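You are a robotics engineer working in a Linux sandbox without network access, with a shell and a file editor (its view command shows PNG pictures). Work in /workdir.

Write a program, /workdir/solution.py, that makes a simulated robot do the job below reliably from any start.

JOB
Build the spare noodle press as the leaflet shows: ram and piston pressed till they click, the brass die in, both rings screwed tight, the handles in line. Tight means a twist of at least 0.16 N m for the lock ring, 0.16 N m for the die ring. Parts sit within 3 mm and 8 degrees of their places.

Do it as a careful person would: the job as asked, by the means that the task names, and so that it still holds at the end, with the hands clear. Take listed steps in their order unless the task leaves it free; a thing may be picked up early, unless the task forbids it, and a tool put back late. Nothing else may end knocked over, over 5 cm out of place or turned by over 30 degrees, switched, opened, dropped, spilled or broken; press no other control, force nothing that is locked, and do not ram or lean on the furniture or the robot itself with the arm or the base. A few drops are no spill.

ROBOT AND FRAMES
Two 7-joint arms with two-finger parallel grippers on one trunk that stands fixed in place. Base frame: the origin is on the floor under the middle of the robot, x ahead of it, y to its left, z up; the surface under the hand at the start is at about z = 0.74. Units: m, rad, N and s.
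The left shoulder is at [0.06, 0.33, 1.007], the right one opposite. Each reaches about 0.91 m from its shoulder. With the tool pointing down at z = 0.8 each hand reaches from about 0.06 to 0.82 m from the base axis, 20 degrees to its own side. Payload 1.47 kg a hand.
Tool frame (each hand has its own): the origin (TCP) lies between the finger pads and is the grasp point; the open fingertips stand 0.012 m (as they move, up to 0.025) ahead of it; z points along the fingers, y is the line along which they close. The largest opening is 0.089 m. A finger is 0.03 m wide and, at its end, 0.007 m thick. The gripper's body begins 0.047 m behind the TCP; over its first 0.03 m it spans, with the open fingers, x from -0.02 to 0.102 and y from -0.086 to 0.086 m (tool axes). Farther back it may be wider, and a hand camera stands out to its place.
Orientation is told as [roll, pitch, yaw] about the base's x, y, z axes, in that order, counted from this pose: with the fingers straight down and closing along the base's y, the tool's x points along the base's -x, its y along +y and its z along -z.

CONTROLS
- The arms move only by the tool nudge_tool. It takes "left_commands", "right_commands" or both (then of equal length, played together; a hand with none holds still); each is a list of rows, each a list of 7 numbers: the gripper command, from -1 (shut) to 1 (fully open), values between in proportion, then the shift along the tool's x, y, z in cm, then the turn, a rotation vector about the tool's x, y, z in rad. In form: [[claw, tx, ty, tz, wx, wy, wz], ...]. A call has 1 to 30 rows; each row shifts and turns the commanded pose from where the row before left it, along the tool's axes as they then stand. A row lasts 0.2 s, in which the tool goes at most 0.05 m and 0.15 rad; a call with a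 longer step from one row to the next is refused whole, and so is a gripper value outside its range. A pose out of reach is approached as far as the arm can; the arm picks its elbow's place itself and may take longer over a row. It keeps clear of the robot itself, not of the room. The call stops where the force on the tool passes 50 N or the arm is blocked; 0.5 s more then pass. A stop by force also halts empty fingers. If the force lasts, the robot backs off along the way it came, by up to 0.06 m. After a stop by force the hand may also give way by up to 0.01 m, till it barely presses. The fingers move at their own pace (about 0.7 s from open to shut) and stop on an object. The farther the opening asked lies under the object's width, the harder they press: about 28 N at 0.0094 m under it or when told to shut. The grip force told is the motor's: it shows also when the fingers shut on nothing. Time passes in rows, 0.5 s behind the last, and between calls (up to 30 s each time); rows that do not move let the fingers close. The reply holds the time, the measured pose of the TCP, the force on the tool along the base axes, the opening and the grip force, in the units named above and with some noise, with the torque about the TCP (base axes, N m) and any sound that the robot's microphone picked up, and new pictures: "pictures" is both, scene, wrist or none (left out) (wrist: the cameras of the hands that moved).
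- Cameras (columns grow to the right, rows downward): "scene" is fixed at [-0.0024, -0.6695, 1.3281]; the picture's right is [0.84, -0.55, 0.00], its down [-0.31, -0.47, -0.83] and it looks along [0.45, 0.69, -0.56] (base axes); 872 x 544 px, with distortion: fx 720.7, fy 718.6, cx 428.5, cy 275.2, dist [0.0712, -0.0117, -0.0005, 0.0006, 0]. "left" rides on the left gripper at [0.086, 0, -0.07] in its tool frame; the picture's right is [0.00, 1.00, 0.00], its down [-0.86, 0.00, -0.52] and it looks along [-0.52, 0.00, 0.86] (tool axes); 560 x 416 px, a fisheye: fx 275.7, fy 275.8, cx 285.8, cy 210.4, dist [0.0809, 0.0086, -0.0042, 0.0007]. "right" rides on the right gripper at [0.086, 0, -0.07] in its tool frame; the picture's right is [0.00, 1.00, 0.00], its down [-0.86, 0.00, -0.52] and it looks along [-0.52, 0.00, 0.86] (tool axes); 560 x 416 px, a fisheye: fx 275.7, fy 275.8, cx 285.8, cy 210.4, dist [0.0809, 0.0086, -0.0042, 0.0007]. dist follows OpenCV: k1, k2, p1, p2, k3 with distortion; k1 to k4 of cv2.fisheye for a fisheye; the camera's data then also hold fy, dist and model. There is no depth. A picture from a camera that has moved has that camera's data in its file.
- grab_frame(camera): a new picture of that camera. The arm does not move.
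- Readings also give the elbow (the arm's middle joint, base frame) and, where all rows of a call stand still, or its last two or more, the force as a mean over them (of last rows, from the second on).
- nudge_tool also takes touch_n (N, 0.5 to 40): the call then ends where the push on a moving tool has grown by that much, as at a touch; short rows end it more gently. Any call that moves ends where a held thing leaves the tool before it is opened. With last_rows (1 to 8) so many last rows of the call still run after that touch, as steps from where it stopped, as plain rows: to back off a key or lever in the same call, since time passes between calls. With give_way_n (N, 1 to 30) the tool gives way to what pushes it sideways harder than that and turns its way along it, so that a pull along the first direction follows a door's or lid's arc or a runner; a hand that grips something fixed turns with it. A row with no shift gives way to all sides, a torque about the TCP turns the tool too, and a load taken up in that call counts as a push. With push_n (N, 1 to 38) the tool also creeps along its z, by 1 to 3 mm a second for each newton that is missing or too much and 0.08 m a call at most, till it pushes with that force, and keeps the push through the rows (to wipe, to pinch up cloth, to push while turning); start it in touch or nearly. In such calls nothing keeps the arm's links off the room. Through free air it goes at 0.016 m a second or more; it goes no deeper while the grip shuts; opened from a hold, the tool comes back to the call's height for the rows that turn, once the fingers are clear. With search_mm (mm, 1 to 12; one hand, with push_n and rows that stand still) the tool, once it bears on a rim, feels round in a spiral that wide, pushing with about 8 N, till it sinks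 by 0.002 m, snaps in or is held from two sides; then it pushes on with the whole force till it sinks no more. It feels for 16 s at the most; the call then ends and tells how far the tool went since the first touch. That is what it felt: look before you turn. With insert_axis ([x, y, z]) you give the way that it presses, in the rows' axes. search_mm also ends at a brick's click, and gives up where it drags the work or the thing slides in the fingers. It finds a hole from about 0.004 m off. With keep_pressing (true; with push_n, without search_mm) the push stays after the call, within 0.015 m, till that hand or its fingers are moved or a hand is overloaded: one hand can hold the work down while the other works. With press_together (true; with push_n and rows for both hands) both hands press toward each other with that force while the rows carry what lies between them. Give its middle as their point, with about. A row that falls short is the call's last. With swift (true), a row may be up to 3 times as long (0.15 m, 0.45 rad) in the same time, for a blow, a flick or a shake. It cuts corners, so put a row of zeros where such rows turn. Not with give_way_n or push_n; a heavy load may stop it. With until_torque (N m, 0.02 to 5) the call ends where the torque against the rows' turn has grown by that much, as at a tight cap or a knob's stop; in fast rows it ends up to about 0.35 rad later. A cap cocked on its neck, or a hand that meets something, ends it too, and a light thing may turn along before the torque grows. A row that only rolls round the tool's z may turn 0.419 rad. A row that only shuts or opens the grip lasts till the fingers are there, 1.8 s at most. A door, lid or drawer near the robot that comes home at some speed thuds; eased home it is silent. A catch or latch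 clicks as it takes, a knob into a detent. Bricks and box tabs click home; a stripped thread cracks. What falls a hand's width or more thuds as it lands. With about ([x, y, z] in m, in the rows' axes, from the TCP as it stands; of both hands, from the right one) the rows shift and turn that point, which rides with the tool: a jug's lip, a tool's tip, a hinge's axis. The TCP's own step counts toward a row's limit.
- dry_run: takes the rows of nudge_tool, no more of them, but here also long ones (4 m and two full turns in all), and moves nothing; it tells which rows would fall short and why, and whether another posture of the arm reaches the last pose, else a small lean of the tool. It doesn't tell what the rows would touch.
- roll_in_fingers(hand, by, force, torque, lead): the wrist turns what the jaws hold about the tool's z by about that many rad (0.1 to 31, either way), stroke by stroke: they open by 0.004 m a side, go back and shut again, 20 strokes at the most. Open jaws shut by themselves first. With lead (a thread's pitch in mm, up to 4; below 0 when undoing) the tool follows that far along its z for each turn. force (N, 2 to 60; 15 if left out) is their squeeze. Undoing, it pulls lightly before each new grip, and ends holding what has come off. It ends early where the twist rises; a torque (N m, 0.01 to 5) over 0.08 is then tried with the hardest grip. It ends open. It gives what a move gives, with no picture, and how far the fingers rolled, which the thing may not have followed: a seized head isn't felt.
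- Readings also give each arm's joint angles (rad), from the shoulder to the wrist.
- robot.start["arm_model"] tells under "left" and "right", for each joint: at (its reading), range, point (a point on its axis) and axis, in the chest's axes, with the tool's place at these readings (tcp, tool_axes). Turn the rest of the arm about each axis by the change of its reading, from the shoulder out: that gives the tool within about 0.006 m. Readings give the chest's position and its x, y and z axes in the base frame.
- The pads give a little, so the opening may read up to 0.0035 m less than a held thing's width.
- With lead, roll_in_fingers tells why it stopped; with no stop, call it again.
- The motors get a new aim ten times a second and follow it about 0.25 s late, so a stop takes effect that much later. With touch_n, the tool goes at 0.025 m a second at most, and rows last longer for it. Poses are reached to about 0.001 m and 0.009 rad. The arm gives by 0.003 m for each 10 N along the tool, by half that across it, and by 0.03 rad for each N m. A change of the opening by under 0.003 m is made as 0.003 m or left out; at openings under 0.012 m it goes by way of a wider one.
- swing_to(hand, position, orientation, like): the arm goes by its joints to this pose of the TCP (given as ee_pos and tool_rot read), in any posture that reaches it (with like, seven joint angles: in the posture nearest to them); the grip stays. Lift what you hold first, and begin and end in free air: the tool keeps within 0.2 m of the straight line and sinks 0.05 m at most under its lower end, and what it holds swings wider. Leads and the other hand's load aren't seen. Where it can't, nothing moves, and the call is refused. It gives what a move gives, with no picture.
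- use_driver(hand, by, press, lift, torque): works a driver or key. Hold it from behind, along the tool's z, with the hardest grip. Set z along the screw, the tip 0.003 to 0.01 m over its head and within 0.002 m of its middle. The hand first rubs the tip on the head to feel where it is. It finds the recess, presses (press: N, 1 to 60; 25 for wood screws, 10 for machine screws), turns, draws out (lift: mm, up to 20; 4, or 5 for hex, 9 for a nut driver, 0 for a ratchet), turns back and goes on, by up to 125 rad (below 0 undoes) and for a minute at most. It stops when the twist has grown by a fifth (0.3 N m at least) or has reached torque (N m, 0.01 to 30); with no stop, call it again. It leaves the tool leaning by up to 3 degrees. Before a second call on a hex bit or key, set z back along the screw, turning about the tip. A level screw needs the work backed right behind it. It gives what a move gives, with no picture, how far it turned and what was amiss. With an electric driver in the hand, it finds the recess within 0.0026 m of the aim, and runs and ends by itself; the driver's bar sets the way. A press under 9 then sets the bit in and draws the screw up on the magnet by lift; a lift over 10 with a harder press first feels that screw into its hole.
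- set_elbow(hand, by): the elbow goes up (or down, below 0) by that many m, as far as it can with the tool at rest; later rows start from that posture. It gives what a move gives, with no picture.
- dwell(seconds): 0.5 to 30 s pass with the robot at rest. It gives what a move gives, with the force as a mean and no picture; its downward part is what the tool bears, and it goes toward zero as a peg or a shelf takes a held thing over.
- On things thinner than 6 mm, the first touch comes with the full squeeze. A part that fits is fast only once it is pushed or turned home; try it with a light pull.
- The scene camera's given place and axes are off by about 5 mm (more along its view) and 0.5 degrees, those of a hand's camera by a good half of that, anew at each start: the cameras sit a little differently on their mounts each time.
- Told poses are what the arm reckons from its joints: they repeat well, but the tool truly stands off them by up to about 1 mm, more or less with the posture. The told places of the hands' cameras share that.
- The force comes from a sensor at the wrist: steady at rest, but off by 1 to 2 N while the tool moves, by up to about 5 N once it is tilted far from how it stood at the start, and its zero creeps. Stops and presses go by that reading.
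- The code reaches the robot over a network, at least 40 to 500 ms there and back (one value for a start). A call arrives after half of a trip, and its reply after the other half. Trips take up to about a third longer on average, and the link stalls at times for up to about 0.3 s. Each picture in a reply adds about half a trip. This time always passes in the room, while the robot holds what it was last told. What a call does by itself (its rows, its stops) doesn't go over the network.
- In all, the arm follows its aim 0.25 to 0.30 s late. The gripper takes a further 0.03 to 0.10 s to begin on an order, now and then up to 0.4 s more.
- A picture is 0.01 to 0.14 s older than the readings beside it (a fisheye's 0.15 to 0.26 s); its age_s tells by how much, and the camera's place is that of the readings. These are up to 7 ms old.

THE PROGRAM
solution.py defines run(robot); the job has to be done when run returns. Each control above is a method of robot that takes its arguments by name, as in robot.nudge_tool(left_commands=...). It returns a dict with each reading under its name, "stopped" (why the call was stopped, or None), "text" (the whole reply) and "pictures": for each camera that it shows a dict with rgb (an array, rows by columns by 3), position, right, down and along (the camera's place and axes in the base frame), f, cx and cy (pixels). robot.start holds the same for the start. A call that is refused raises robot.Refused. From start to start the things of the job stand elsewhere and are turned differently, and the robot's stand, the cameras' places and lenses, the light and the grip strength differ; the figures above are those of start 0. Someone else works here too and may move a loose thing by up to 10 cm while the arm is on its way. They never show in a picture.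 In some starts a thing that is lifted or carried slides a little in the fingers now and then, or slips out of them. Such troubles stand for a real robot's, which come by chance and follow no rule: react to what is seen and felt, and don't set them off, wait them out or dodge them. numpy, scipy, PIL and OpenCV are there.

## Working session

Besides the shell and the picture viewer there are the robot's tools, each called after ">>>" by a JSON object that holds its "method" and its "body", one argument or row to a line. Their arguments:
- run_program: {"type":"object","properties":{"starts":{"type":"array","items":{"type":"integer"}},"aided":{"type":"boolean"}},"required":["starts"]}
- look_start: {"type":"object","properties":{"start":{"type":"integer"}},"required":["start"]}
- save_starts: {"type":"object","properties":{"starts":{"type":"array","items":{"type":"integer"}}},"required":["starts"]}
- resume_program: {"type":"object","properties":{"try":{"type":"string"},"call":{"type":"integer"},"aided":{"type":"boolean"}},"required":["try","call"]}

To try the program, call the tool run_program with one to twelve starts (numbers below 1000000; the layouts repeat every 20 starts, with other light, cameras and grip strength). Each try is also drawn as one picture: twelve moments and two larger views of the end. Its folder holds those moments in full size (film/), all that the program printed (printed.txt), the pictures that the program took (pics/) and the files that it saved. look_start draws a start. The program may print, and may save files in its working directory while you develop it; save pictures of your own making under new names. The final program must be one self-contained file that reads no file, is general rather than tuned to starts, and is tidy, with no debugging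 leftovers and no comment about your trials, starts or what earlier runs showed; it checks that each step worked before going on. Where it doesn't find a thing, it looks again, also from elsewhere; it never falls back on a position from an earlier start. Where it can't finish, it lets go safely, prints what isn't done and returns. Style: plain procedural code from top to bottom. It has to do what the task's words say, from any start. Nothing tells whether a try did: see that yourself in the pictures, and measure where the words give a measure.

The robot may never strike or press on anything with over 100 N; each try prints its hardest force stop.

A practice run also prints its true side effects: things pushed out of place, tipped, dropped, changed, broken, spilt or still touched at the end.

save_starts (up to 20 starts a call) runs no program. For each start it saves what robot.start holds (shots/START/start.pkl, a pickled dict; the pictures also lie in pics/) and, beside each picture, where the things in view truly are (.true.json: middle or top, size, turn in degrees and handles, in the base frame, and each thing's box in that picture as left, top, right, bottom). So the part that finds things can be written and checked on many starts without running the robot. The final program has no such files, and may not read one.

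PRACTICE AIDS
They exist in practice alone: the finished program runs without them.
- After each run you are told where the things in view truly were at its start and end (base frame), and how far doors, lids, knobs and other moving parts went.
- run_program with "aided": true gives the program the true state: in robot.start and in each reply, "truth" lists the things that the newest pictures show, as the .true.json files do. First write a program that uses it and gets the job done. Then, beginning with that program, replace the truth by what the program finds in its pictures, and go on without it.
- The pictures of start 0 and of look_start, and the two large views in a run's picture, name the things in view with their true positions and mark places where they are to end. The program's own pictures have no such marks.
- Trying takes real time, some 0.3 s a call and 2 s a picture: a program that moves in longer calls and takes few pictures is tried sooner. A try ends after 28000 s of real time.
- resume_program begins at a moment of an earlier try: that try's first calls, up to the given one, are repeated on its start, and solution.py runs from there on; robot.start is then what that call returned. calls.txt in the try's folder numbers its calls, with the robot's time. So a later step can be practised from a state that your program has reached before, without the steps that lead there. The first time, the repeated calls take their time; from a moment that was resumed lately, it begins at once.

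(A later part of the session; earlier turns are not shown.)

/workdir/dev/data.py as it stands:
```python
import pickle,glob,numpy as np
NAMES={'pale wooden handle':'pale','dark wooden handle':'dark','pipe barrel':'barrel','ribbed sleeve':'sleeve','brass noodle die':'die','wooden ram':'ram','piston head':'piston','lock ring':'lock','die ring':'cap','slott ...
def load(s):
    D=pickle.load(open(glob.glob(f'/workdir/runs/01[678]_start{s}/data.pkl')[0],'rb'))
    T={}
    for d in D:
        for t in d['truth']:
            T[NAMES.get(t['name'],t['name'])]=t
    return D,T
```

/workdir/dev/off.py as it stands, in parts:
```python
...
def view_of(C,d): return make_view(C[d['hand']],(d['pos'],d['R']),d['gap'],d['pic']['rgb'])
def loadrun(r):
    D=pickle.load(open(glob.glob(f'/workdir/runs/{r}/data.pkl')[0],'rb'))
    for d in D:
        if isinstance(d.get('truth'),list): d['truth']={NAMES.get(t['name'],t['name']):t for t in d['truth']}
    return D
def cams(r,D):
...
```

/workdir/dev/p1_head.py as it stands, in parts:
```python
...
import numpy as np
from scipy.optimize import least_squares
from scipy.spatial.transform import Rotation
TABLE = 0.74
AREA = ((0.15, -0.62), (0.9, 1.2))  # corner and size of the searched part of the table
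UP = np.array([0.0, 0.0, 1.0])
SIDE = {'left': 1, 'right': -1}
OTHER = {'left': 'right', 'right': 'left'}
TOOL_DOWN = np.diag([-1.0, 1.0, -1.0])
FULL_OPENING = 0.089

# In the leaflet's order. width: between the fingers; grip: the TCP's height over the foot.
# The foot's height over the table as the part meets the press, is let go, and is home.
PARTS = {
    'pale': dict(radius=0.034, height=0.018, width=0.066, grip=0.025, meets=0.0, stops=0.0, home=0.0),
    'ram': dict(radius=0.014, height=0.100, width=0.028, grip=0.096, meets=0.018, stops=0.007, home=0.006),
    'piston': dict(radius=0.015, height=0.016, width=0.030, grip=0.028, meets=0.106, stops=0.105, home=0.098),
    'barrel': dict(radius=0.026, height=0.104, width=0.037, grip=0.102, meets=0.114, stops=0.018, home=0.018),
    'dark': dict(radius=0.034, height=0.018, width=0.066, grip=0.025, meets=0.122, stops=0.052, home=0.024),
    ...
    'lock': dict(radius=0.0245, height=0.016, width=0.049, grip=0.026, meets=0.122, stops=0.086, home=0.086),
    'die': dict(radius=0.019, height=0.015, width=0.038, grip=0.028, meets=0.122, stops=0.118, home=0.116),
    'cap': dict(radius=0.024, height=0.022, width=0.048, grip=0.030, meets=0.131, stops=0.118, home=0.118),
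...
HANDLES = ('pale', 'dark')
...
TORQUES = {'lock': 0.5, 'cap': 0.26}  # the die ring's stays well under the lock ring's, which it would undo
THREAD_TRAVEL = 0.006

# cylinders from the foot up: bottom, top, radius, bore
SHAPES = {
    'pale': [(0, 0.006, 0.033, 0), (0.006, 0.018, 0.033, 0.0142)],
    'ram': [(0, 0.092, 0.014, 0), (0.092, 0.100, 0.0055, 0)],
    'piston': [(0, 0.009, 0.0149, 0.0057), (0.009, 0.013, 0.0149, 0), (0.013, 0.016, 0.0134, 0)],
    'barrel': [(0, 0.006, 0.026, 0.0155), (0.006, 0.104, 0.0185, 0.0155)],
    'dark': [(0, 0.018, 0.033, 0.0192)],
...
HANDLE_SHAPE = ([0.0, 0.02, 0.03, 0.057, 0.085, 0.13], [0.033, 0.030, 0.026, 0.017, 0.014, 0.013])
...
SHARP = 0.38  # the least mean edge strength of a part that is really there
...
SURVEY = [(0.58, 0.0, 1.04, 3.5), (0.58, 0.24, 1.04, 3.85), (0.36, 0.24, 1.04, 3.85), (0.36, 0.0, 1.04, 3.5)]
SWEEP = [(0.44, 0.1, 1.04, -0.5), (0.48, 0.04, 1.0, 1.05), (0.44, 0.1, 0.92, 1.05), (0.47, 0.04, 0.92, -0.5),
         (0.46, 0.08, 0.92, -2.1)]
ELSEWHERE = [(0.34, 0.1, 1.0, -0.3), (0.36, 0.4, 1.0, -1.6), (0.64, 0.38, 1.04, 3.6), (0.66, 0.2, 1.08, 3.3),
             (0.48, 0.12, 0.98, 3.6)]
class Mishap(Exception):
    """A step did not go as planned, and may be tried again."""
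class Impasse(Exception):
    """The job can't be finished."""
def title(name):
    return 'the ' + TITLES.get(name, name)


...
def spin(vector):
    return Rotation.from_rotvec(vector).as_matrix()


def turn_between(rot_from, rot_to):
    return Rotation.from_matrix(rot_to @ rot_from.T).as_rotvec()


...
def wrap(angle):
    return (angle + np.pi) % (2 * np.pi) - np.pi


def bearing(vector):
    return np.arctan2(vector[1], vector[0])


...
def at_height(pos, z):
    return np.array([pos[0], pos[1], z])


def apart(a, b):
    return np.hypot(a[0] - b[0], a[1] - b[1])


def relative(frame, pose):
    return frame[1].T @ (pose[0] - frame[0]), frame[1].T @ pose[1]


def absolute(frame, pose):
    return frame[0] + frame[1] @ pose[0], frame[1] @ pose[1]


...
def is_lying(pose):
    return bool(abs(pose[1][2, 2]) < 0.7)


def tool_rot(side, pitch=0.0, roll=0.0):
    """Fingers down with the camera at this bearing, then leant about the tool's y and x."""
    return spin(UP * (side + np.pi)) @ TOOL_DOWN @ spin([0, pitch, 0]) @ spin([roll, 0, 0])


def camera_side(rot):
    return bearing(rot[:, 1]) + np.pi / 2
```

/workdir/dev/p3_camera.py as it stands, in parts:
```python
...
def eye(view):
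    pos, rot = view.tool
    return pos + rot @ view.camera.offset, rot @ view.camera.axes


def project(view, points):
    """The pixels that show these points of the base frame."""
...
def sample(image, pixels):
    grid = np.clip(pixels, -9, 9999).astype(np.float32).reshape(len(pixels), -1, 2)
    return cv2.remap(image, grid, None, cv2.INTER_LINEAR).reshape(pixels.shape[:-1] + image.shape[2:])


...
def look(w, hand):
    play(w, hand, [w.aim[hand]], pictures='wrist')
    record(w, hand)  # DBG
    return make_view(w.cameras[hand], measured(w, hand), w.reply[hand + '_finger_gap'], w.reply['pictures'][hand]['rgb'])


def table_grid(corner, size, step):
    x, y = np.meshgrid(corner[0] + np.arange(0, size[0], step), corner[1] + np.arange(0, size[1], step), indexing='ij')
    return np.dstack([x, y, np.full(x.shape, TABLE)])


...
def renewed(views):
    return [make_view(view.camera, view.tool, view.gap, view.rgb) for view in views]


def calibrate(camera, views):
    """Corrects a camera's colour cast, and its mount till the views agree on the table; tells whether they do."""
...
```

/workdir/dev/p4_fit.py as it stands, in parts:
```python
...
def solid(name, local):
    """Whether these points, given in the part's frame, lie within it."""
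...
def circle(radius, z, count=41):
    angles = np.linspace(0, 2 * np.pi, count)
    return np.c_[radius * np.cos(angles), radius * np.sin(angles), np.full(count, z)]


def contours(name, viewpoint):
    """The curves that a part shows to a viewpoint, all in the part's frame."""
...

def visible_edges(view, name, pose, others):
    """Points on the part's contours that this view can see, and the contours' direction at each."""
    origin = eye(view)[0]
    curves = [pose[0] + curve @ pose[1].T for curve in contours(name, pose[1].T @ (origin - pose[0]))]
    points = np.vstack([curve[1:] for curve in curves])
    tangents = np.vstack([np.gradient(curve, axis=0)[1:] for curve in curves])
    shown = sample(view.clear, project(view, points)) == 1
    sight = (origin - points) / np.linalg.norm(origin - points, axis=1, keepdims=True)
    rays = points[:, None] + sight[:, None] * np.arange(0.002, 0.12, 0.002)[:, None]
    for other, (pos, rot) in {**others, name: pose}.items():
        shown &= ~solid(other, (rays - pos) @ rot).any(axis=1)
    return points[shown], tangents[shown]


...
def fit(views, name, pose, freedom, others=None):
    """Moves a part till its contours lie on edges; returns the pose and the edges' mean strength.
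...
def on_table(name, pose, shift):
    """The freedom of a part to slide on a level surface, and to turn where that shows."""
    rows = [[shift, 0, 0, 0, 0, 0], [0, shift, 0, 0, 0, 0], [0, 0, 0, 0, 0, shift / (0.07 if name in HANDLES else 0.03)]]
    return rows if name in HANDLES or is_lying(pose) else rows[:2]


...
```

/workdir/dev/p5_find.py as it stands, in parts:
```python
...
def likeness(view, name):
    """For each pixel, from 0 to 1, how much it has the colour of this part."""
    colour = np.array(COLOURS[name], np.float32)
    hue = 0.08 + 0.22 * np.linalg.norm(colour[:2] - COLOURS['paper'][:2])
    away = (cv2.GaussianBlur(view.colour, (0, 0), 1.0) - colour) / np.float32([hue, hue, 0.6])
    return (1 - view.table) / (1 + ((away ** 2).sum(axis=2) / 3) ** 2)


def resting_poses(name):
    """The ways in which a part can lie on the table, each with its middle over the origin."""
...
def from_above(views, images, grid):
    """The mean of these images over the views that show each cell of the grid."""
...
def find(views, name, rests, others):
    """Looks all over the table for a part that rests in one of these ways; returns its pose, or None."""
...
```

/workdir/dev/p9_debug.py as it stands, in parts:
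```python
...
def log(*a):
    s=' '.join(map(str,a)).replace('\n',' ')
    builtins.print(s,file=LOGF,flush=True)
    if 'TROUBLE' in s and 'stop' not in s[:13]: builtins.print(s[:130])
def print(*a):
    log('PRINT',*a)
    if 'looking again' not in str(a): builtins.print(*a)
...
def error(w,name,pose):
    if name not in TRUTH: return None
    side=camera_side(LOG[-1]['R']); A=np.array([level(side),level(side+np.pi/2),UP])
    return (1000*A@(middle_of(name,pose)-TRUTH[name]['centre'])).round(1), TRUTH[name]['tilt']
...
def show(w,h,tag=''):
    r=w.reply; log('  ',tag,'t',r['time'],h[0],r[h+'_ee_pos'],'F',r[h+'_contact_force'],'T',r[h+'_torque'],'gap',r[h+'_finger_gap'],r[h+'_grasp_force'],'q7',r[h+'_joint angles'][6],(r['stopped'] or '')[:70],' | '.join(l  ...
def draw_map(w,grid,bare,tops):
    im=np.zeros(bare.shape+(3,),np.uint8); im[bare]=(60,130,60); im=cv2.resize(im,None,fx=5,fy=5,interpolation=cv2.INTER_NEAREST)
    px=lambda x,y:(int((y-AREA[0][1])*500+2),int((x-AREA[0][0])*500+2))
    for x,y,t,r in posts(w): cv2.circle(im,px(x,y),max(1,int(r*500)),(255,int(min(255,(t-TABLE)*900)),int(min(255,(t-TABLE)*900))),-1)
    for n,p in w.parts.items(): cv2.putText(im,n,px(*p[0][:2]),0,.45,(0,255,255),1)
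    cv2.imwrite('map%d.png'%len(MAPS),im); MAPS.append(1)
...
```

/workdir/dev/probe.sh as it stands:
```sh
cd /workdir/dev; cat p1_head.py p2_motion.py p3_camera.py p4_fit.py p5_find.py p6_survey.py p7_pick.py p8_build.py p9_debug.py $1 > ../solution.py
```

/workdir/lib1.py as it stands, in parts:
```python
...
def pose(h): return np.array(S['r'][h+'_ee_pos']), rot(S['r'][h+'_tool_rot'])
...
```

```bash
cd /workdir/runs; grep -h -B1 "SLID" 023_start*/log.txt | grep -v "^--" | cut -c1-130; echo; grep -h "  load" 023_start*/log.txt | sed 's/array//; s/  */ /g' | awk '{print}' | sort -k2,2 | cut -c1-110 | head -70; grep -h "seated" 023_start*/log.txt | awk '{a[$2]=a[$2]" "$3} END{for(k in a) print k,a[k]}'; grep -h "rolled" 023_start*/log.txt | sed 's/.*fingers rolled/r/' | cut -c1-24 | tr '\n' ' '; grep -h sank 023_start*/log.txt | tr '\n' ' '
```

```text
  load ram edges 0.45 [-1.1    0.454  0.816] [-0.007 -0.024  0.   ] err (array([ 0. , -1. ,  0.2]), 2)
  SLID ram err (array([ 0.1, -1. , -0.7]), 2)
  load lock edges 0.60 [-1.254 -0.124  0.672] [-0.002 -0.058 -0.001] err (array([-0.4, -0.6,  0.1]), 0)
  SLID lock err (array([-1.2, -0.4, -0.6]), 0)
  load die edges 0.74 [-1.568  0.146  0.956] [ 0.002  0.016 -0.   ] err (array([ 0.4, -0.4, -0.4]), 0)
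  SLID die err (array([-1.3, -0.6, -1.4]), 0)
  load ram edges 0.56 [2.191 0.026 0.402] [0.002 0.027 0.   ] err (array([-1.5, -0.6, -0.3]), 1)
  SLID ram err (array([-0.6, -0.8, -0.8]), 1)
  load piston edges 0.63 [-0.889  0.066  1.351] [ 0.     0.008 -0.002] err (array([-0.7,  0.4, -0. ]), 0)
  SLID piston err (array([-1.7,  0.3, -1.4]), 0)
  load dark edges 0.52 [-0.323  0.246 -0.031] [ 0.004 -0.04  -0.005] err (array([-0.1, -0.1, -0.5]), 0)
  SLID dark err (array([-0. , -0.4, -0.5]), 0)
  load die edges 0.69 [-2.251 -0.035  1.771] [-0.001 -0.026 -0.002] err (array([-0.5, -0. ,  0.1]), 0)
  SLID die err (array([-2.5,  0. , -1.7]), 0)
  load piston edges 0.61 [-1.204  0.08   0.764] [ 0.    -0.018  0.   ] err (array([-0.6, -0.2,  0.5]), 0)
  SLID piston err (array([-1.6, -0.3, -0.3]), 0)
  load die edges 0.76 [-1.392 -0.     1.023] [-0.001  0.026  0.002] err (array([ 0.3, -0. , -0.6]), 0)
  SLID die err (array([-1.3,  0. , -1.6]), 0)
  load cap edges 0.63 [-1.256 -0.052 -1.367] [-0.004 -0.029 -0.001] err (array([ 0.3, -0.7, -1.7]), 0)
  SLID cap err (array([-0.6, -0.6, -0.3]), 0)
  load barrel edges 0.53 [ 1.377  0.009 -0.365] [ 0.001  0.009 -0.003] err (array([-0.3, -0.4,  0.2]), 0)
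  SLID barrel err (array([ 0.6, -0.4,  0.6]), 0)
  load die edges 0.68 [-1.21 -0.04  0.86] [ 0.002  0.039 -0.002] err (array([ 0.8, -0.9,  0.3]), 0)
  SLID die err (array([-0.7, -0.8, -0.6]), 0)
  load piston edges 0.57 [-1.716  0.052  1.365] [ 0.001 -0.01  -0.002] err (array([0.4, 0.4, 0. ]), 0)
  SLID piston err (array([-1.2,  0.3, -1.4]), 0)
  load die edges 0.71 [-1.531 -0.023  0.829] [0.004 0.017 0.   ] err (array([-0. ,  0.1,  0.2]), 1)
  SLID die err (array([-1.7,  0.1, -0.6]), 1)
  load piston edges 0.60 [-1.51   0.116  1.371] [-0.003 -0.027  0.   ] err (array([-0.4, -0.4, -0.1]), 0)
  SLID piston err (array([-1.7, -0.5, -1.5]), 0)
  load barrel edges 0.53 [-0.683 -0.022  1.817] [ 0.001 -0.003 -0.002] err (array([ 1. , -1.3,  1.7]), 0)
  SLID barrel err (array([ 0.4, -1.3, -0.1]), 0)
  load die edges 0.75 [-1.462  0.062  1.15 ] [-0.001 -0.01   0.001] err (array([ 0.1, -0.1,  0.1]), 0)
  SLID die err (array([-1.3, -0.2, -1.1]), 0)
  load ram edges 0.50 [-1.146 -1.632 -1.025] [ 0.022 -0.019 -0.001] err (array([-1.3, -0.4, -1.3]), 2)
  SLID ram err (array([-1.5,  0.1, -0.4]), 2)
  load piston edges 0.56 [-1.364 -0.188  1.425] [0.001 0.007 0.   ] err (array([-0.1, -0.7, -0.1]), 0)
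  SLID piston err (array([-1.5, -0.6, -1.5]), 0)
  load die edges 0.71 [-1.742  0.185  1.144] [-0.002 -0.005 -0.001] err (array([ 0.4, -0.5, -0.5]), 0)
  SLID die err (array([-1.3, -0.7, -1.7]), 0)

 load barrel edges 0.49 [-0.357 -0.002 -0.022] [ 0. -0.003 -0.001] err (([-0.4, -0.2, -0.2]), 0)
 load barrel edges 0.50 [-0.315 0.058 0.077] [-0. -0.002 -0. ] err (([ 0.3, -0.4, 0.1]), 0)
 load barrel edges 0.51 [-0.077 -0.088 -0.273] [ 0.001 -0.003 -0. ] err (([-0.5, -0.3, -0.2]), 0)
 load barrel edges 0.52 [0. 0. 0.] [ 0. 0. -0.] err (([-0.8, 0.2, -0.2]), 0)
 load barrel edges 0.53 [ 1.377 0.009 -0.365] [ 0.001 0.009 -0.003] err (([-0.3, -0.4, 0.2]), 0)
 load barrel edges 0.53 [-0.624 0.437 -0.232] [-0.004 -0.007 0. ] err (([-0.3, 0. , 0.4]), 0)
 load barrel edges 0.53 [-0.683 -0.022 1.817] [ 0.001 -0.003 -0.002] err (([ 1. , -1.3, 1.7]), 0)
 load cap edges 0.63 [-1.256 -0.052 -1.367] [-0.004 -0.029 -0.001] err (([ 0.3, -0.7, -1.7]), 0)
 load cap edges 0.66 [-0.927 -0.257 0.214] [ 0.003 -0.02 0.002] err (([-0.6, 0.4, -0.1]), 0)
 load cap edges 0.68 [-0.138 0.043 -0.451] [ 0.001 -0.01 0.001] err (([ 0.4, -0.3, -0. ]), 0)
 load cap edges 0.68 [-0.806 -0.023 0.151] [-0.001 -0.02 -0.001] err (([-0.7, -1.1, 0. ]), 0)
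 load cap edges 0.69 [-0.926 -0.239 0.766] [ 0.007 -0.015 0.001] err (([-0.4, -1.1, -0.4]), 0)
 load cap edges 0.72 [-0.941 0.066 0.384] [ 0. -0.017 0.001] err (([-0.6, -0.7, 0.5]), 0)
 load dark edges 0.52 [ 0.161 0.101 -0.123] [-0.004 -0.016 0.003] err (([-1.5, -0.2, -0.1]), 0)
 load dark edges 0.52 [-0.323 0.246 -0.031] [ 0.004 -0.04 -0.005] err (([-0.1, -0.1, -0.5]), 0)
 load dark edges 0.56 [ 0.242 -0.423 -0.512] [ 0.002 -0.023 0.002] err (([-0.9, -0.5, -0.6]), 0)
 load dark edges 0.56 [-0.386 0.27 0.175] [ 0. -0.013 -0.002] err (([0.1, 0.3, 0.1]), 0)
 load dark edges 0.57 [-0.269 -0.02 0.4 ] [ 0.001 -0.012 0.006] err (([0.4, 0.4, 0.1]), 0)
 load dark edges 0.58 [-0.005 0.118 -0.085] [-0.001 -0.019 -0.001] err (([ 0.2, -0.3, -0. ]), 0)
 load dark edges 0.60 [ 0.467 0.053 -0.486] [-0.003 -0.015 -0.003] err (([ 0.3, -0.8, 0.2]), 0)
 load die edges 0.68 [-1.21 -0.04 0.86] [ 0.002 0.039 -0.002] err (([ 0.8, -0.9, 0.3]), 0)
 load die edges 0.69 [-2.251 -0.035 1.771] [-0.001 -0.026 -0.002] err (([-0.5, -0. , 0.1]), 0)
 load die edges 0.71 [-1.531 -0.023 0.829] [0.004 0.017 0. ] err (([-0. , 0.1, 0.2]), 1)
 load die edges 0.71 [-1.742 0.185 1.144] [-0.002 -0.005 -0.001] err (([ 0.4, -0.5, -0.5]), 0)
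 load die edges 0.74 [-1.568 0.146 0.956] [ 0.002 0.016 -0. ] err (([ 0.4, -0.4, -0.4]), 0)
 load die edges 0.75 [-1.462 0.062 1.15 ] [-0.001 -0.01 0.001] err (([ 0.1, -0.1, 0.1]), 0)
 load die edges 0.76 [-1.392 -0. 1.023] [-0.001 0.026 0.002] err (([ 0.3, -0. , -0.6]), 0)
 load lock edges 0.58 [-1.086 0.173 0.489] [ 0.004 -0.035 -0.001] err (([-1. , -0.6, 0.1]), 0)
 load lock edges 0.60 [-1.254 -0.124 0.672] [-0.002 -0.058 -0.001] err (([-0.4, -0.6, 0.1]), 0)
 load lock edges 0.62 [-0.591 0.001 0.204] [-0.002 -0.007 0.001] err (([-0.8, -0.3, -0.2]), 0)
 load lock edges 0.66 [-0.81 0.008 -0.22 ] [-0. -0.023 0.002] err (([ 0.7, -0.3, 0.1]), 0)
 load lock edges 0.66 [-0.876 0.089 0.16 ] [-0.001 -0.023 -0.001] err (([ 0.4, -0.6, -0.2]), 0)
 load lock edges 0.67 [-0.59 0.051 0.1 ] [-0.004 -0.014 -0. ] err (([ 0.5, -0.3, 0. ]), 0)
 load lock edges 0.67 [-0.723 -0.021 -0.098] [ 0.002 -0.02 -0. ] err (([ 0.9, -0.3, 0.1]), 0)
 load piston edges 0.56 [-0.58 0.118 -0.282] [-0.003 -0.033 -0.002] err (([-0.3, 0. , 0. ]), 0)
 load piston edges 0.56 [-1.364 -0.188 1.425] [0.001 0.007 0. ] err (([-0.1, -0.7, -0.1]), 0)
 load piston edges 0.57 [-1.716 0.052 1.365] [ 0.001 -0.01 -0.002] err (([0.4, 0.4, 0. ]), 0)
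 load piston edges 0.60 [-1.51 0.116 1.371] [-0.003 -0.027 0. ] err (([-0.4, -0.4, -0.1]), 0)
 load piston edges 0.61 [-1.204 0.08 0.764] [ 0. -0.018 0. ] err (([-0.6, -0.2, 0.5]), 0)
 load piston edges 0.63 [-0.867 0.105 1.076] [0. 0.002 0. ] err (([-0.4, -0.9, -0.1]), 0)
 load piston edges 0.63 [-0.889 0.066 1.351] [ 0. 0.008 -0.002] err (([-0.7, 0.4, -0. ]), 0)
 load ram edges 0.42 [-0.351 -0.534 0.258] [0.014 0.003 0.001] err (([ 1. , -0.4, 0.1]), 1)
 load ram edges 0.45 [-1.1 0.454 0.816] [-0.007 -0.024 0. ] err (([ 0. , -1. , 0.2]), 2)
 load ram edges 0.46 [-0.031 0.074 -0.592] [-0.002 -0.004 0. ] err (([ 1.4, -0.3, 1.8]), 2)
 load ram edges 0.49 [-0.798 -0.214 0.201] [ 0.002 -0.006 -0. ] err (([-0.6, -0.4, -2.9]), 2)
 load ram edges 0.50 [-1.146 -1.632 -1.025] [ 0.022 -0.019 -0.001] err (([-1.3, -0.4, -1.3]), 2)
 load ram edges 0.51 [-0.31 0.046 -0.072] [-0.001 -0.004 0.001] err (([ 1.6, -0.2, 1.5]), 2)
 load ram edges 0.52 [-0.324 -0.074 -0.259] [ 0.001 -0.007 -0.001] err (([ 0.7, 0.3, -0.5]), 1)
 load ram edges 0.56 [2.191 0.026 0.402] [0.002 0.027 0. ] err (([-1.5, -0.6, -0.3]), 1)
 load sleeve edges 0.46 [-0.433 0.189 -0.029] [-0.005 -0.022 0. ] err (([-0.5, -0.6, -0.5]), 0)
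 load sleeve edges 0.47 [-0.725 0.171 0.243] [ 0. -0.015 -0.001] err (([0.3, 0.2, 0. ]), 0)
 load sleeve edges 0.48 [-0.515 -0.121 0.041] [ 0.003 -0.025 -0.002] err (([ 0.8, -0.5, 1.1]), 0)
 load sleeve edges 0.49 [-0.272 0.215 0.154] [-0.002 -0.014 -0. ] err (([ 1.4, -0.3, 0.4]), 0)
 load sleeve edges 0.50 [-0.181 -0.3 0.501] [ 0.008 -0.003 -0.001] err (([ 0.2, -0.2, 0.1]), 0)
 load sleeve edges 0.51 [-0.479 0.06 -0.013] [-0.002 -0.013 0.001] err (([ 0.8, -0.7, 0.3]), 0)
 load sleeve edges 0.54 [ 0.045 -0.427 0.048] [ 0.01 -0. -0.001] err (([ 0.9, -0.6, -0.2]), 0)
lock  1.4 0.4 1.7 0.7 1.5 2.5 1.3 0.3 1.2 1.0 1.0 1.1 1.0 1.9
barrel  2.2 3.2 2.3 2.3 0.8 2.7 3.1
cap  1.5 1.9 0.6 1.8 1.2 1.0 0.0 1.9 1.2 1.1 0.7 0.3
dark  0.0 0.3 0.6 0.0 0.0 0.5 0.5
die  0.9 1.2 2.1 0.9 0.5 1.5 1.0
piston  0.3 0.5 2.0 0.9 1.0 1.5 1.1
ram  0.6 0.7 3.3 1.9 1.6 1.7 1.2 1.1
sleeve  3.0 0.8 1.4 3.8 2.1 1.5 2.3
r: 20.001 | strokes: 7 r: 0.803 | strokes: 2 |  r: 16.371 | strokes: 7 | r: 12.514 | strokes: 6 | r: 19.897 | strokes: 7 r: 0.017 | strokes: 2 |  r: 12.968 | strokes: 6 | r: 16.022 | strokes: 7 | r: 12.531 | strokes: 6 | r: 20.001 | strokes: 7 r: 2.985 | strokes: 3 |  r: 12.584 | strokes: 6 | r: 17.401 | strokes: 8 | r: 12.654 | strokes: 6 | r: 19.181 | strokes: 8 | r: 12.566 | strokes: 6 |   sank 0.0045   sank 0.0035   sank 0.0051   sank 0.0058   sank 0.0056   sank 0.0047   sank 0.0049   sank 0.0068   sank 0.0038   sank 0.0053   sank 0.0047   sank 0.0033   sank 0.0051 
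```

```bash
cd /workdir/dev; cat > t11.py <<'E'
from off import *
def unhidden(view, points, bodies):
    origin = eye(view)[0]
    shown = sample(view.clear, project(view, points)) == 1
    sight = (origin - points) / np.linalg.norm(origin - points, axis=1, keepdims=True)
    rays = points[:, None] + sight[:, None] * np.arange(0.002, 0.12, 0.002)[:, None]
    for name, (pos, rot) in bodies.items():
        shown &= ~solid(name, (rays - pos) @ rot).any(axis=1)
    return shown
def colour_shown(view,name,pose,others):
    pts=np.vstack([circle((r+b)/2,z,13) for lo,hi,r,b in SHAPES[name] for z in np.linspace(lo,hi,5)[1:-1]])
    pts=pose[0]+pts@pose[1].T
    pts=pts[unhidden(view,pts,{k:v for k,v in others.items() if k!=name})]
    return sample(likeness(view,name),project(view,pts)).mean() if len(pts) else 0
order=list(PARTS); res={}
for r in sorted(glob.glob('/workdir/runs/02[23]_start*')):
    D=pickle.load(open(r+'/data.pkl','rb')); C=pickle.load(open(r+'/cams.pkl','rb'))
    for d in D:
        t=d['tag'].split()
        if (t[0]=='put_on' and d['load'] is None) or (t[0]=='screw' and d['pos'][2]<0.95 and d['parts']['lock'][0][2]<0.822 and t[1]=='lock'):
            v=view_of(C,d); n=t[1]; P=dict(d['parts']); c,R=P['pale']
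            for kind,m in (('pos',n),('neg',order[order.index(n)+1] if n!='cap' else None)):
                if m is None or (t[0]=='screw' and kind=='pos'): continue
                O={k:p for k,p in P.items() if k!=m}
                g=(at_height(c,TABLE+PARTS[m]['home']),R)
                p,e=fit([v],m,g,on_table(m,g,0.003),O)
                res.setdefault((m,kind),[]).append((e,colour_shown(v,m,p,O),1000*apart(p[0],c)))
            if n=='cap':
                O={k:p for k,p in P.items()}
                dk,e1=fit([v],'dark',P['dark'],on_table('dark',P['dark'],0.003),O); O['dark']=dk
                g=(at_height(dk[0],TABLE),dk[1]); pl,e2=fit([v],'pale',g,[[0,0,0,0,0,0.08]],O)
                print('line',round(e1,2),round(e2,2),round(np.degrees(turn_between(dk[1],pl[1])[2]),1),d['truth']['pale']['yaw']-d['truth']['dark']['yaw'] if 'pale' in d['truth'] else '')
for m in order[1:]:
    for kind in('pos','neg'):
        a=np.array(res.get((m,kind),[[0,0,0]])); print(m,kind,len(a),'edges',a[:,0].min().round(2),a[:,0].max().round(2),'colour',a[:,1].min().round(2),a[:,1].max().round(2),'off',a[:,2].min().round(1),a[:,2].max().round(1))
E
python t11.py
```

```text
line 0.51 0.54 -0.0 -1.0
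line 0.51 0.42 2.4 -181.0
line 0.45 0.47 -1.2 -1.0
line 0.58 0.49 2.1 -1.0
line 0.47 0.43 -1.2 179.0
line 0.55 0.49 0.0 179.0
line 0.55 0.47 0.9 179.0
ram pos 9 edges 0.39 0.5 colour 0.98 0.99 off 0.7 2.3
ram neg 1 edges 0 0 colour 0 0 off 0 0
piston pos 8 edges 0.47 0.58 colour 0.95 0.99 off 0.7 3.0
piston neg 9 edges 0.23 0.33 colour 0.01 0.03 off 2.2 10.2
barrel pos 8 edges 0.49 0.55 colour 0.9 0.97 off 0.0 1.2
barrel neg 8 edges 0.22 0.32 colour 0.03 0.06 off 3.6 12.7
dark pos 8 edges 0.52 0.57 colour 0.85 0.95 off 0.4 1.1
dark neg 8 edges 0.42 0.47 colour 0.38 0.52 off 3.4 8.8
sleeve pos 8 edges 0.52 0.59 colour 0.86 0.98 off 0.4 3.1
sleeve neg 8 edges 0.35 0.44 colour 0.08 0.45 off 3.3 8.9
lock pos 8 edges 0.59 0.62 colour 0.64 0.93 off 0.0 1.6
lock neg 8 edges 0.32 0.44 colour 0.05 0.1 off 1.8 10.1
die pos 8 edges 0.64 0.69 colour 0.85 1.0 off 0.3 1.0
die neg 16 edges 0.34 0.57 colour 0.04 0.05 off 0.3 12.7
cap pos 7 edges 0.64 0.69 colour 0.76 0.97 off 0.3 1.2
cap neg 8 edges 0.26 0.37 colour 0.03 0.05 off 0.3 5.6
```

```bash
cd /workdir/dev; mkdir -p v23; cp p?_*.py v23/; python - <<'E'
import re
def sub(fn,a,b,n=1):
    s=open(fn).read(); assert s.count(a)>=1,(fn,a); open(fn,'w').write(s.replace(a,b)); 
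sub('p1_head.py',"from scipy.optimize","from scipy import ndimage\nfrom scipy.optimize")
sub('p1_head.py',"grip=0.028, meets=0.122, stops=0.118, home=0.116","grip=0.031, meets=0.122, stops=0.116, home=0.116")
sub('p1_head.py',"THREAD_TRAVEL = 0.006\n","""THREAD_PITCH = 0.003
THREAD_TRAVEL = 0.006
NUDGES = [(0, 0), (1, 0), (-1, 0), (0, 1), (0, -1), (2, 0), (-2, 0)]  # where to try a part that meets a rim
ATTEMPTS = 8
""")
sub('p1_head.py',"FULL_OPENING = 0.089\n","""FULL_OPENING = 0.089
PARKED_JOINTS = [-0.45, -0.65, 0.0, 2.46, 0.0, 1.34, -2.15]
""")
sub('p4_fit.py','''def visible_edges(view, name, pose, others):''','''def unhidden(view, points, bodies):
    """Whether the view sees each point past the gripper and past these parts."""
    origin = eye(view)[0]
    sight = (origin - points) / np.linalg.norm(origin - points, axis=1, keepdims=True)
    rays = points[:, None] + sight[:, None] * np.arange(0.002, 0.12, 0.002)[:, None]
    shown = sample(view.clear, project(view, points)) == 1
    for name, (pos, rot) in bodies.items():
        shown &= ~solid(name, (rays - pos) @ rot).any(axis=1)
    return shown


def visible_edges(view, name, pose, others):''')
sub('p4_fit.py','''    origin = eye(view)[0]
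    curves = [pose[0] + curve @ pose[1].T for curve in contours(name, pose[1].T @ (origin - pose[0]))]''','''    curves = [pose[0] + curve @ pose[1].T for curve in contours(name, relative(pose, eye(view))[0])]''')
sub('p4_fit.py','''    shown = sample(view.clear, project(view, points)) == 1
    sight = (origin - points) / np.linalg.norm(origin - points, axis=1, keepdims=True)
    rays = points[:, None] + sight[:, None] * np.arange(0.002, 0.12, 0.002)[:, None]
    for other, (pos, rot) in {**others, name: pose}.items():
        shown &= ~solid(other, (rays - pos) @ rot).any(axis=1)
    return points[shown]''','''    shown = unhidden(view, points, {**others, name: pose})
    return points[shown]''')
E
cat > p2_motion.py <<'E'


# ---------------------------------------------------------------- moving the arms

def measured(w, hand):
    rot = Rotation.from_euler('xyz', w.reply[hand + '_tool_rot']).as_matrix() @ TOOL_DOWN
    return np.array(w.reply[hand + '_ee_pos']), rot


def finger_gap(w, hand):
    return w.reply[hand + '_finger_gap']


def command(w, control, **arguments):
    """Calls one of the robot's controls and listens for a click. Returns why it stopped, or None."""
    try:
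        w.reply = control(**arguments)
    except w.robot.Refused as refusal:
        log('TROUBLE refused', arguments if len(str(arguments)) < 300 else '', refusal)  # DBG
        return f'refused: {refusal}'
    lines = w.reply['text'].splitlines()
    w.clicked = w.clicked or any(line.startswith('heard') and 'snap' in line for line in lines)
    return w.reply['stopped'] or next((line for line in lines if 'out of reach' in line), None)


def play(w, hand, poses, **options):
    """Takes the tool through these poses, a row each. Returns why it stopped, or None."""
    for first in range(0, len(poses), 30):
        pos, rot = w.aim[hand]
        rows = []
        for next_pos, next_rot in poses[first:first + 30]:
            row = [w.claw[hand], *(100 * rot.T @ (next_pos - pos)), *(rot.T @ turn_between(rot, next_rot))]
            rows.append([float(value) for value in row])
            pos, rot = next_pos, next_rot
        stopped = command(w, w.robot.nudge_tool, **{hand + '_commands': rows}, **options)
        w.aim[hand] = measured(w, hand) if stopped or 'push_n' in options else (pos, rot)
        if stopped and 'touch_n' not in options:  # DBG
            show(w, hand, 'STOP ' + stopped[:120])  # DBG
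        if stopped:
            return stopped
    return None


def line(start, goal, step=0.04, swivel=0.0):
    """Poses from start to goal; swivel is the share of the turn that is about the vertical."""
    rest = turn_between(start[1], spin(-swivel * UP) @ goal[1])
    count = max(np.linalg.norm(goal[0] - start[0]) / step, (abs(swivel) + np.linalg.norm(rest)) / 0.14)
    count = max(1, int(np.ceil(count - 1e-6)))
    return [(start[0] + t * (goal[0] - start[0]), spin(t * swivel * UP) @ spin(t * rest) @ start[1])
            for t in np.arange(1, count + 1) / count]


def move(w, hand, pos, rot=None, step=0.04, **options):
    goal = (np.array(pos, float), w.aim[hand][1] if rot is None else rot)
    return play(w, hand, line(w.aim[hand], goal, step), **options)


def rise(w, hand, height, step=0.03):
    return move(w, hand, w.aim[hand][0] + height * UP, step=step)


def swing(w, hand, pos, rot, like):
    """Goes by the joints to this pose, in the posture nearest to these joint angles."""
    angles = Rotation.from_matrix(rot @ TOOL_DOWN).as_euler('xyz')
    stopped = command(w, w.robot.swing_to, hand=hand, position=pos.tolist(), orientation=angles.tolist(), like=like)
    w.aim[hand] = measured(w, hand) if stopped else (pos, rot)


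def settle(w, hand):
    """In free air, removes the error that stops and pushes leave between aim and tool."""
    pos, rot = measured(w, hand)
    aim_pos, aim_rot = w.aim[hand]
    if np.linalg.norm(pos - aim_pos) > 0.02:
        w.aim[hand] = (pos, rot)
        raise Mishap(f'the {hand} arm fell short')
    if np.linalg.norm(pos - aim_pos) > 0.0009 or np.linalg.norm(turn_between(rot, aim_rot)) > 0.01:
        swing(w, hand, aim_pos, aim_rot, list(w.reply[hand + '_joint angles']))


def claw_for(opening):
    return float(np.clip(2 * opening / FULL_OPENING - 1, -1, 1))


def set_fingers(w, hand, opening):
    """Sets the opening (0 shuts with full force) and returns the gap that results."""
    w.claw[hand] = claw_for(opening)
    play(w, hand, [w.aim[hand]])
    return finger_gap(w, hand)


def shoulder(hand):
    return np.array([0.06, 0.33 * SIDE[hand], 1.007])


def to_wrist(hand, pos, rot):
    return pos - 0.247 * rot[:, 2] - shoulder(hand)


def stretch(hand, pos, rot):
    """Distance from the shoulder to the wrist; the arm is straight at 0.725."""
    return np.linalg.norm(to_wrist(hand, pos, rot))


def headroom(hand, pos, rot):
    """How far the arm can lift the tool from this pose."""
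    x, y, z = to_wrist(hand, pos, rot)
    return np.sqrt(max(0.0, 0.695 ** 2 - x ** 2 - y ** 2)) - z


def wrist_twist(hand, pos, rot):
    """How far the camera is turned from pointing away from the shoulder."""
    return wrap(camera_side(rot) - bearing(pos - shoulder(hand)))


def best_swivel(w, hand, pos, rot):
    """The turn about the vertical to this pose that keeps the last joint in its range."""
    now_pos, now_rot = w.aim[hand]
    joint = w.reply[hand + '_joint angles'][6]
    arm_turn = bearing(pos - shoulder(hand)) - bearing(now_pos - shoulder(hand))
    least = wrap(camera_side(rot) - camera_side(now_rot))
    return min(least + 2 * np.pi * np.arange(-1, 2), key=lambda turn: abs(joint + SIDE[hand] * (turn - arm_turn)))


# ---------------------------------------------------------------- keeping clear of things

def hand_spheres(opening):
    """The hand as rows of x, y, z and radius in the tool frame."""
    half = opening / 2
    side = [(0.009, half + 0.004, 0.016, 0.006), (-0.009, half + 0.004, 0.016, 0.006),
            (0, half + 0.006, -0.008, 0.015), (0, half + 0.022, -0.06, 0.022), (0, 0.03, -0.12, 0.045)]
    middle = [(0, 0, -0.075, 0.028), (0, 0, -0.19, 0.055), (0, 0, -0.25, 0.07),
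              (0.086, 0, -0.072, 0.024), (0.05, 0, -0.11, 0.02)]
    return np.array(side + [(x, -y, z, r) for x, y, z, r in side] + middle)


def part_spheres(name, pose):
    """A part as rows of x, y, z and radius in the frame that its pose is given in."""
    part = PARTS[name]
    if name in HANDLES:
        along = np.linspace(-0.12, 0.12, 17)
        points = np.outer(along, [1, 0, 0]) + part['height'] / 2 * UP
        radii = np.interp(abs(along), *HANDLE_SHAPE)
    else:
        inset = min(0.01, part['height'] / 2)
        points = np.outer(np.linspace(inset, part['height'] - inset, 5), UP)
        radii = np.full(5, part['radius'])
    return np.c_[pose[0] + points @ pose[1].T, radii]


def posts(w, without=()):
    """Everything on the table as upright posts: rows of x, y, top and radius."""
    rows = [w.scenery]
    for name, pose in w.parts.items():
        if name not in without:
            top = PARTS[name]['radius'] if is_lying(pose) else min(0.01, PARTS[name]['height'] / 2)
            rows.append(part_spheres(name, pose) + [0, 0, top, 0])
    return np.vstack(rows)


def gaps_to(spheres, pose, obstacles):
    """For each sphere at this pose and each post near it, how far its centre is beside and above the post."""
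    centres = pose[0] + spheres[:, :3] @ pose[1].T
    near = obstacles[np.hypot(*(obstacles[:, :2] - pose[0][:2]).T) < 0.3]
    return np.linalg.norm(centres[:, None, :2] - near[:, :2], axis=2) - near[:, 3], centres[:, 2:] - near[:, 2]


def clearance(spheres, pose, obstacles):
    beside, above = gaps_to(spheres, pose, obstacles)
    return (np.where(above > 0, np.hypot(np.maximum(beside, 0), above), beside) - spheres[:, 3:]).min(initial=0.1)


def lift_needed(spheres, pose, obstacles):
    beside, above = gaps_to(spheres, pose, obstacles)
    overlap = (spheres[:, 3:] + 0.02) ** 2 - np.maximum(beside, 0) ** 2
    return (np.sqrt(np.maximum(overlap, 0)) - above)[overlap > 0].max(initial=0)


def plan_route(w, hand, goal, opening):
    """Poses from over the tool to over the goal. A load goes no higher than the things in the way ask for."""
    start, spheres = w.aim[hand], hand_spheres(opening)
    low, cruise = sorted([start[0][2], goal[0][2]])
    if holds_load(w, hand):
        spheres, cruise = np.vstack([spheres, part_spheres(w.load.name, w.load.pose)]), low
    obstacles, half_turn = posts(w), best_swivel(w, hand, *goal) / 2
    first, last = (at_height(start[0], low), start[1]), (at_height(goal[0], low), goal[1])
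    routes = []
    for detour in (0.0, 0.08, 0.16):
        via = ((first[0] + last[0]) / 2 - [detour, 0, 0], spin(half_turn * UP) @ start[1])
        across = [first] + line(first, via, swivel=half_turn) + line(via, last, swivel=half_turn)
        needed = ndimage.maximum_filter1d([lift_needed(spheres, pose, obstacles) for pose in across], 3)
        lifts = np.maximum(needed, np.r_[start[0][2], [cruise] * (len(across) - 2), goal[0][2]] - low)
        lifts = (lifts - 0.025 * abs(np.subtract.outer(range(len(lifts)), range(len(lifts))))).max(axis=1)
        lifts = np.minimum(lifts, np.maximum(needed, [headroom(hand, *pose) for pose in across]))
        across = [(pos + lift * UP, rot) for (pos, rot), lift in zip(across, lifts)]
        too_far = max(0, max(stretch(hand, *pose) for pose in across) - 0.71) + max(0, 0.25 - via[0][0])
        routes.append((lifts.max() + detour + 50 * too_far, across))
    return min(routes, key=lambda route: route[0])[1]


def holds_load(w, hand):
    return w.load is not None and w.load.hand == hand


def travel(w, hand, pos, rot, opening=None):
    """Goes up, across and down to this pose; the fingers take the opening, if one is given, on the way."""
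    goal = (np.array(pos, float), rot)
    route = plan_route(w, hand, goal, max(finger_gap(w, hand), opening or 0)) + [goal]
    stopped = route[0][0][2] > w.aim[hand][0][2] + 0.002 and move(w, hand, *route[0])
    if not stopped:
        w.claw[hand] = w.claw[hand] if opening is None else claw_for(opening)
        legs = zip([w.aim[hand]] + route[1:], route[1:])
        stopped = play(w, hand, [pose for start, end in legs for pose in line(start, end, 0.048)])
    if stopped:
        raise Mishap(f'the {hand} hand did not get on its way: {stopped}')
    settle(w, hand)


def parked(hand):
    return np.array([0.32, 0.46 * SIDE[hand], 1.02]), tool_rot(-1.7 * SIDE[hand])


def park(w, hand):
    if np.linalg.norm(w.aim[hand][0] - parked(hand)[0]) > 0.02:
        travel(w, hand, *parked(hand), FULL_OPENING)
E
cat > p6_survey.py <<'E'


# ---------------------------------------------------------------- surveying

def tour(w, hand, stations):
    park(w, OTHER[hand])
    views = []
    for x, y, z, side in stations:
        travel(w, hand, [x, y * SIDE[hand], z], tool_rot(side * SIDE[hand]), FULL_OPENING)
        views.append(look(w, hand))
    return views


def calibrate_cameras(w):
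    """Returns the survey's views, which are among those that the calibration takes."""
    survey_views = []
    for hand in SIDE:
        rise(w, hand, max(0.001, 1.04 - w.aim[hand][0][2]))
    for hand, camera in w.cameras.items():
        views = tour(w, hand, SURVEY + SWEEP)
        if not calibrate(camera, views) and not calibrate(camera, views + tour(w, hand, SWEEP[::-1])):
            raise Mishap(f'the {hand} camera does not see enough of the table')
        survey_views += renewed(views[:len(SURVEY) + 1])
    return survey_views


def top_handle(w):
    return 'dark' if 'dark' in w.built else 'pale'


def place_press(w, centre, turn):
    for name, height in w.built.items():
        w.parts[name] = (at_height(centre, TABLE + height), turn)


def locate_parts(w, views):
    """Finds the press and the loose parts afresh, the larger ones first."""
    w.parts = {}
    pose = find(views, top_handle(w), [((TABLE + w.built[top_handle(w)]) * UP, np.eye(3))], {})
    if pose is not None:
        place_press(w, *pose)
    for name in sorted(PARTS, key=lambda name: -PARTS[name]['radius']):
        pose = None if name in w.built else find(views, name, resting_poses(name), w.parts)
        if pose is not None:
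            w.parts[name] = pose


def bare_table(w, views, grid):
    """The cells that show the table or a part that was found on it."""
    bare = from_above(views, [view.table for view in views], grid) > 0.3
    for name, pose in w.parts.items():
        for x, y, z, radius in part_spheres(name, pose):
            bare |= np.hypot(grid[..., 0] - x, grid[..., 1] - y) < radius + 0.008 + 0.2 * (z - TABLE)
    bare = ndimage.binary_opening(~ndimage.binary_opening(~bare, np.ones((2, 2))), np.ones((3, 3)))
    regions = ndimage.label(bare)[0]
    return bare & (regions == np.bincount(regions[bare], minlength=1).argmax())


def map_scenery(w, views):
    """Puts posts on all else that stands on the table: low ones, or a slope where a leaflet leans back."""
    grid = table_grid(*AREA, 0.01)
    bare = bare_table(w, views, grid)
    if not bare.any():
        raise Mishap('the table is not to be seen')
    within = cv2.fillConvexPoly(np.zeros(bare.shape), cv2.convexHull(cv2.findNonZero(np.uint8(bare))), 1)
    paper = cv2.blur(from_above(views, [likeness(view, 'paper') for view in views], grid), (7, 7)) > 0.3
    rows, columns = np.indices(bare.shape)
    last_bare = np.maximum.accumulate(np.where(bare, rows, -1), axis=0)
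    leaflet = ~bare & (last_bare >= 0) & paper[np.minimum(last_bare + 4, len(grid) - 1), columns]
    tops = TABLE + np.where(leaflet, np.minimum(0.0175 * (rows - last_bare), 0.265), 0.028)
    taken = leaflet | (~bare & ndimage.binary_erosion(within, iterations=3, border_value=1))
    border = taken & ndimage.binary_dilation(bare, np.ones((5, 5)))
    chosen = border | (taken & (rows % 2 == 0) & (columns % 2 == 0))
    w.scenery = np.c_[grid[chosen][:, :2], tops[chosen], np.where(border, 0.004, 0.012)[chosen]]
    w.room = 0.01 * ndimage.distance_transform_edt(bare) - 0.005
    draw_map(w, grid, bare, tops)  # DBG


def survey(w, needed, views=None):
    """Looks over the table with both hands, and again from elsewhere while a needed part isn't found."""
    for stations in (SURVEY, SURVEY + ELSEWHERE, ELSEWHERE):
        views = views or tour(w, 'right', stations) + tour(w, 'left', stations)
        locate_parts(w, views)
        if stations is not ELSEWHERE:
            map_scenery(w, views)
        if all(name in w.parts for name in needed):
            return
        log('TROUBLE missing', [name for name in needed if name not in w.parts])  # DBG
        views = None


def seek(w, name):
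    """Finds the press and this part afresh."""
    survey(w, ['pale', name])
    for needed in ('pale', name):
        if needed not in w.parts:
            raise Impasse(title(needed) + ' is nowhere to be seen')


def bodies(w):
    """The poses of all parts, with the one in the fingers."""
    held = {} if w.load is None else {w.load.name: absolute(measured(w, w.load.hand), w.load.pose)}
    return {**w.parts, **held}


def track(w, view, name, guess, shift=0.004):
    """The pose of a part that should be about at the guess; a mishap if it is not there."""
    pose, edges = fit([view], name, guess, on_table(name, guess, shift), bodies(w))
    log('  track', name, 'edges %.2f' % edges, 'moved', 1000 * (pose[0] - guess[0]), 'err', error(w, name, pose))  # DBG
    if edges < SHARP - 0.03 * (name in w.built):
        raise Mishap(title(name) + ' is not where it was')
    return pose


def handle_turn(w, view, name, spread):
    """How a handle on the press is turned."""
    return fit([view], name, w.parts[name], [[0, 0, 0, 0, 0, spread]], bodies(w))[0][1]


def track_press(w, view):
    """Measures the press: its place by the topmost part, its turn by the upper handle."""
    top = max(w.built, key=lambda name: w.built[name] + PARTS[name]['height'])
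    place_press(w, *track(w, view, top, w.parts[top], 0.003))
    place_press(w, w.parts[top][0], handle_turn(w, view, top_handle(w), 0.04))
    log('  press yaw', yaw_error(w))  # DBG


def sits_on_press(w, view, name, height):
    """Whether this view shows the part's edges and colour on the press's axis, with its foot at this height."""
    centre, turn = w.parts['pale']
    guess = (at_height(centre, TABLE + height), turn)
    others = {other: pose for other, pose in w.parts.items() if other != name}
    pose, edges = fit([view], name, guess, on_table(name, guess, 0.003), others)
    inner = np.vstack([circle((radius + bore) / 2, z, 13) for bottom, top, radius, bore in SHAPES[name]
                       for z in np.linspace(bottom, top, 5)[1:-1]])
    inner = pose[0] + inner @ pose[1].T
    colours = sample(likeness(view, name), project(view, inner))[unhidden(view, inner, others)]
    log('  seated', name, 'edges %.2f colour %.2f off %.1f' % (edges, colours.mean(), 1000 * apart(pose[0], centre)))  # DBG
    return len(colours) > 0 and edges + colours.mean() > 1.1 and apart(pose[0], centre) < 0.006
E
```

```text
(no output)
```

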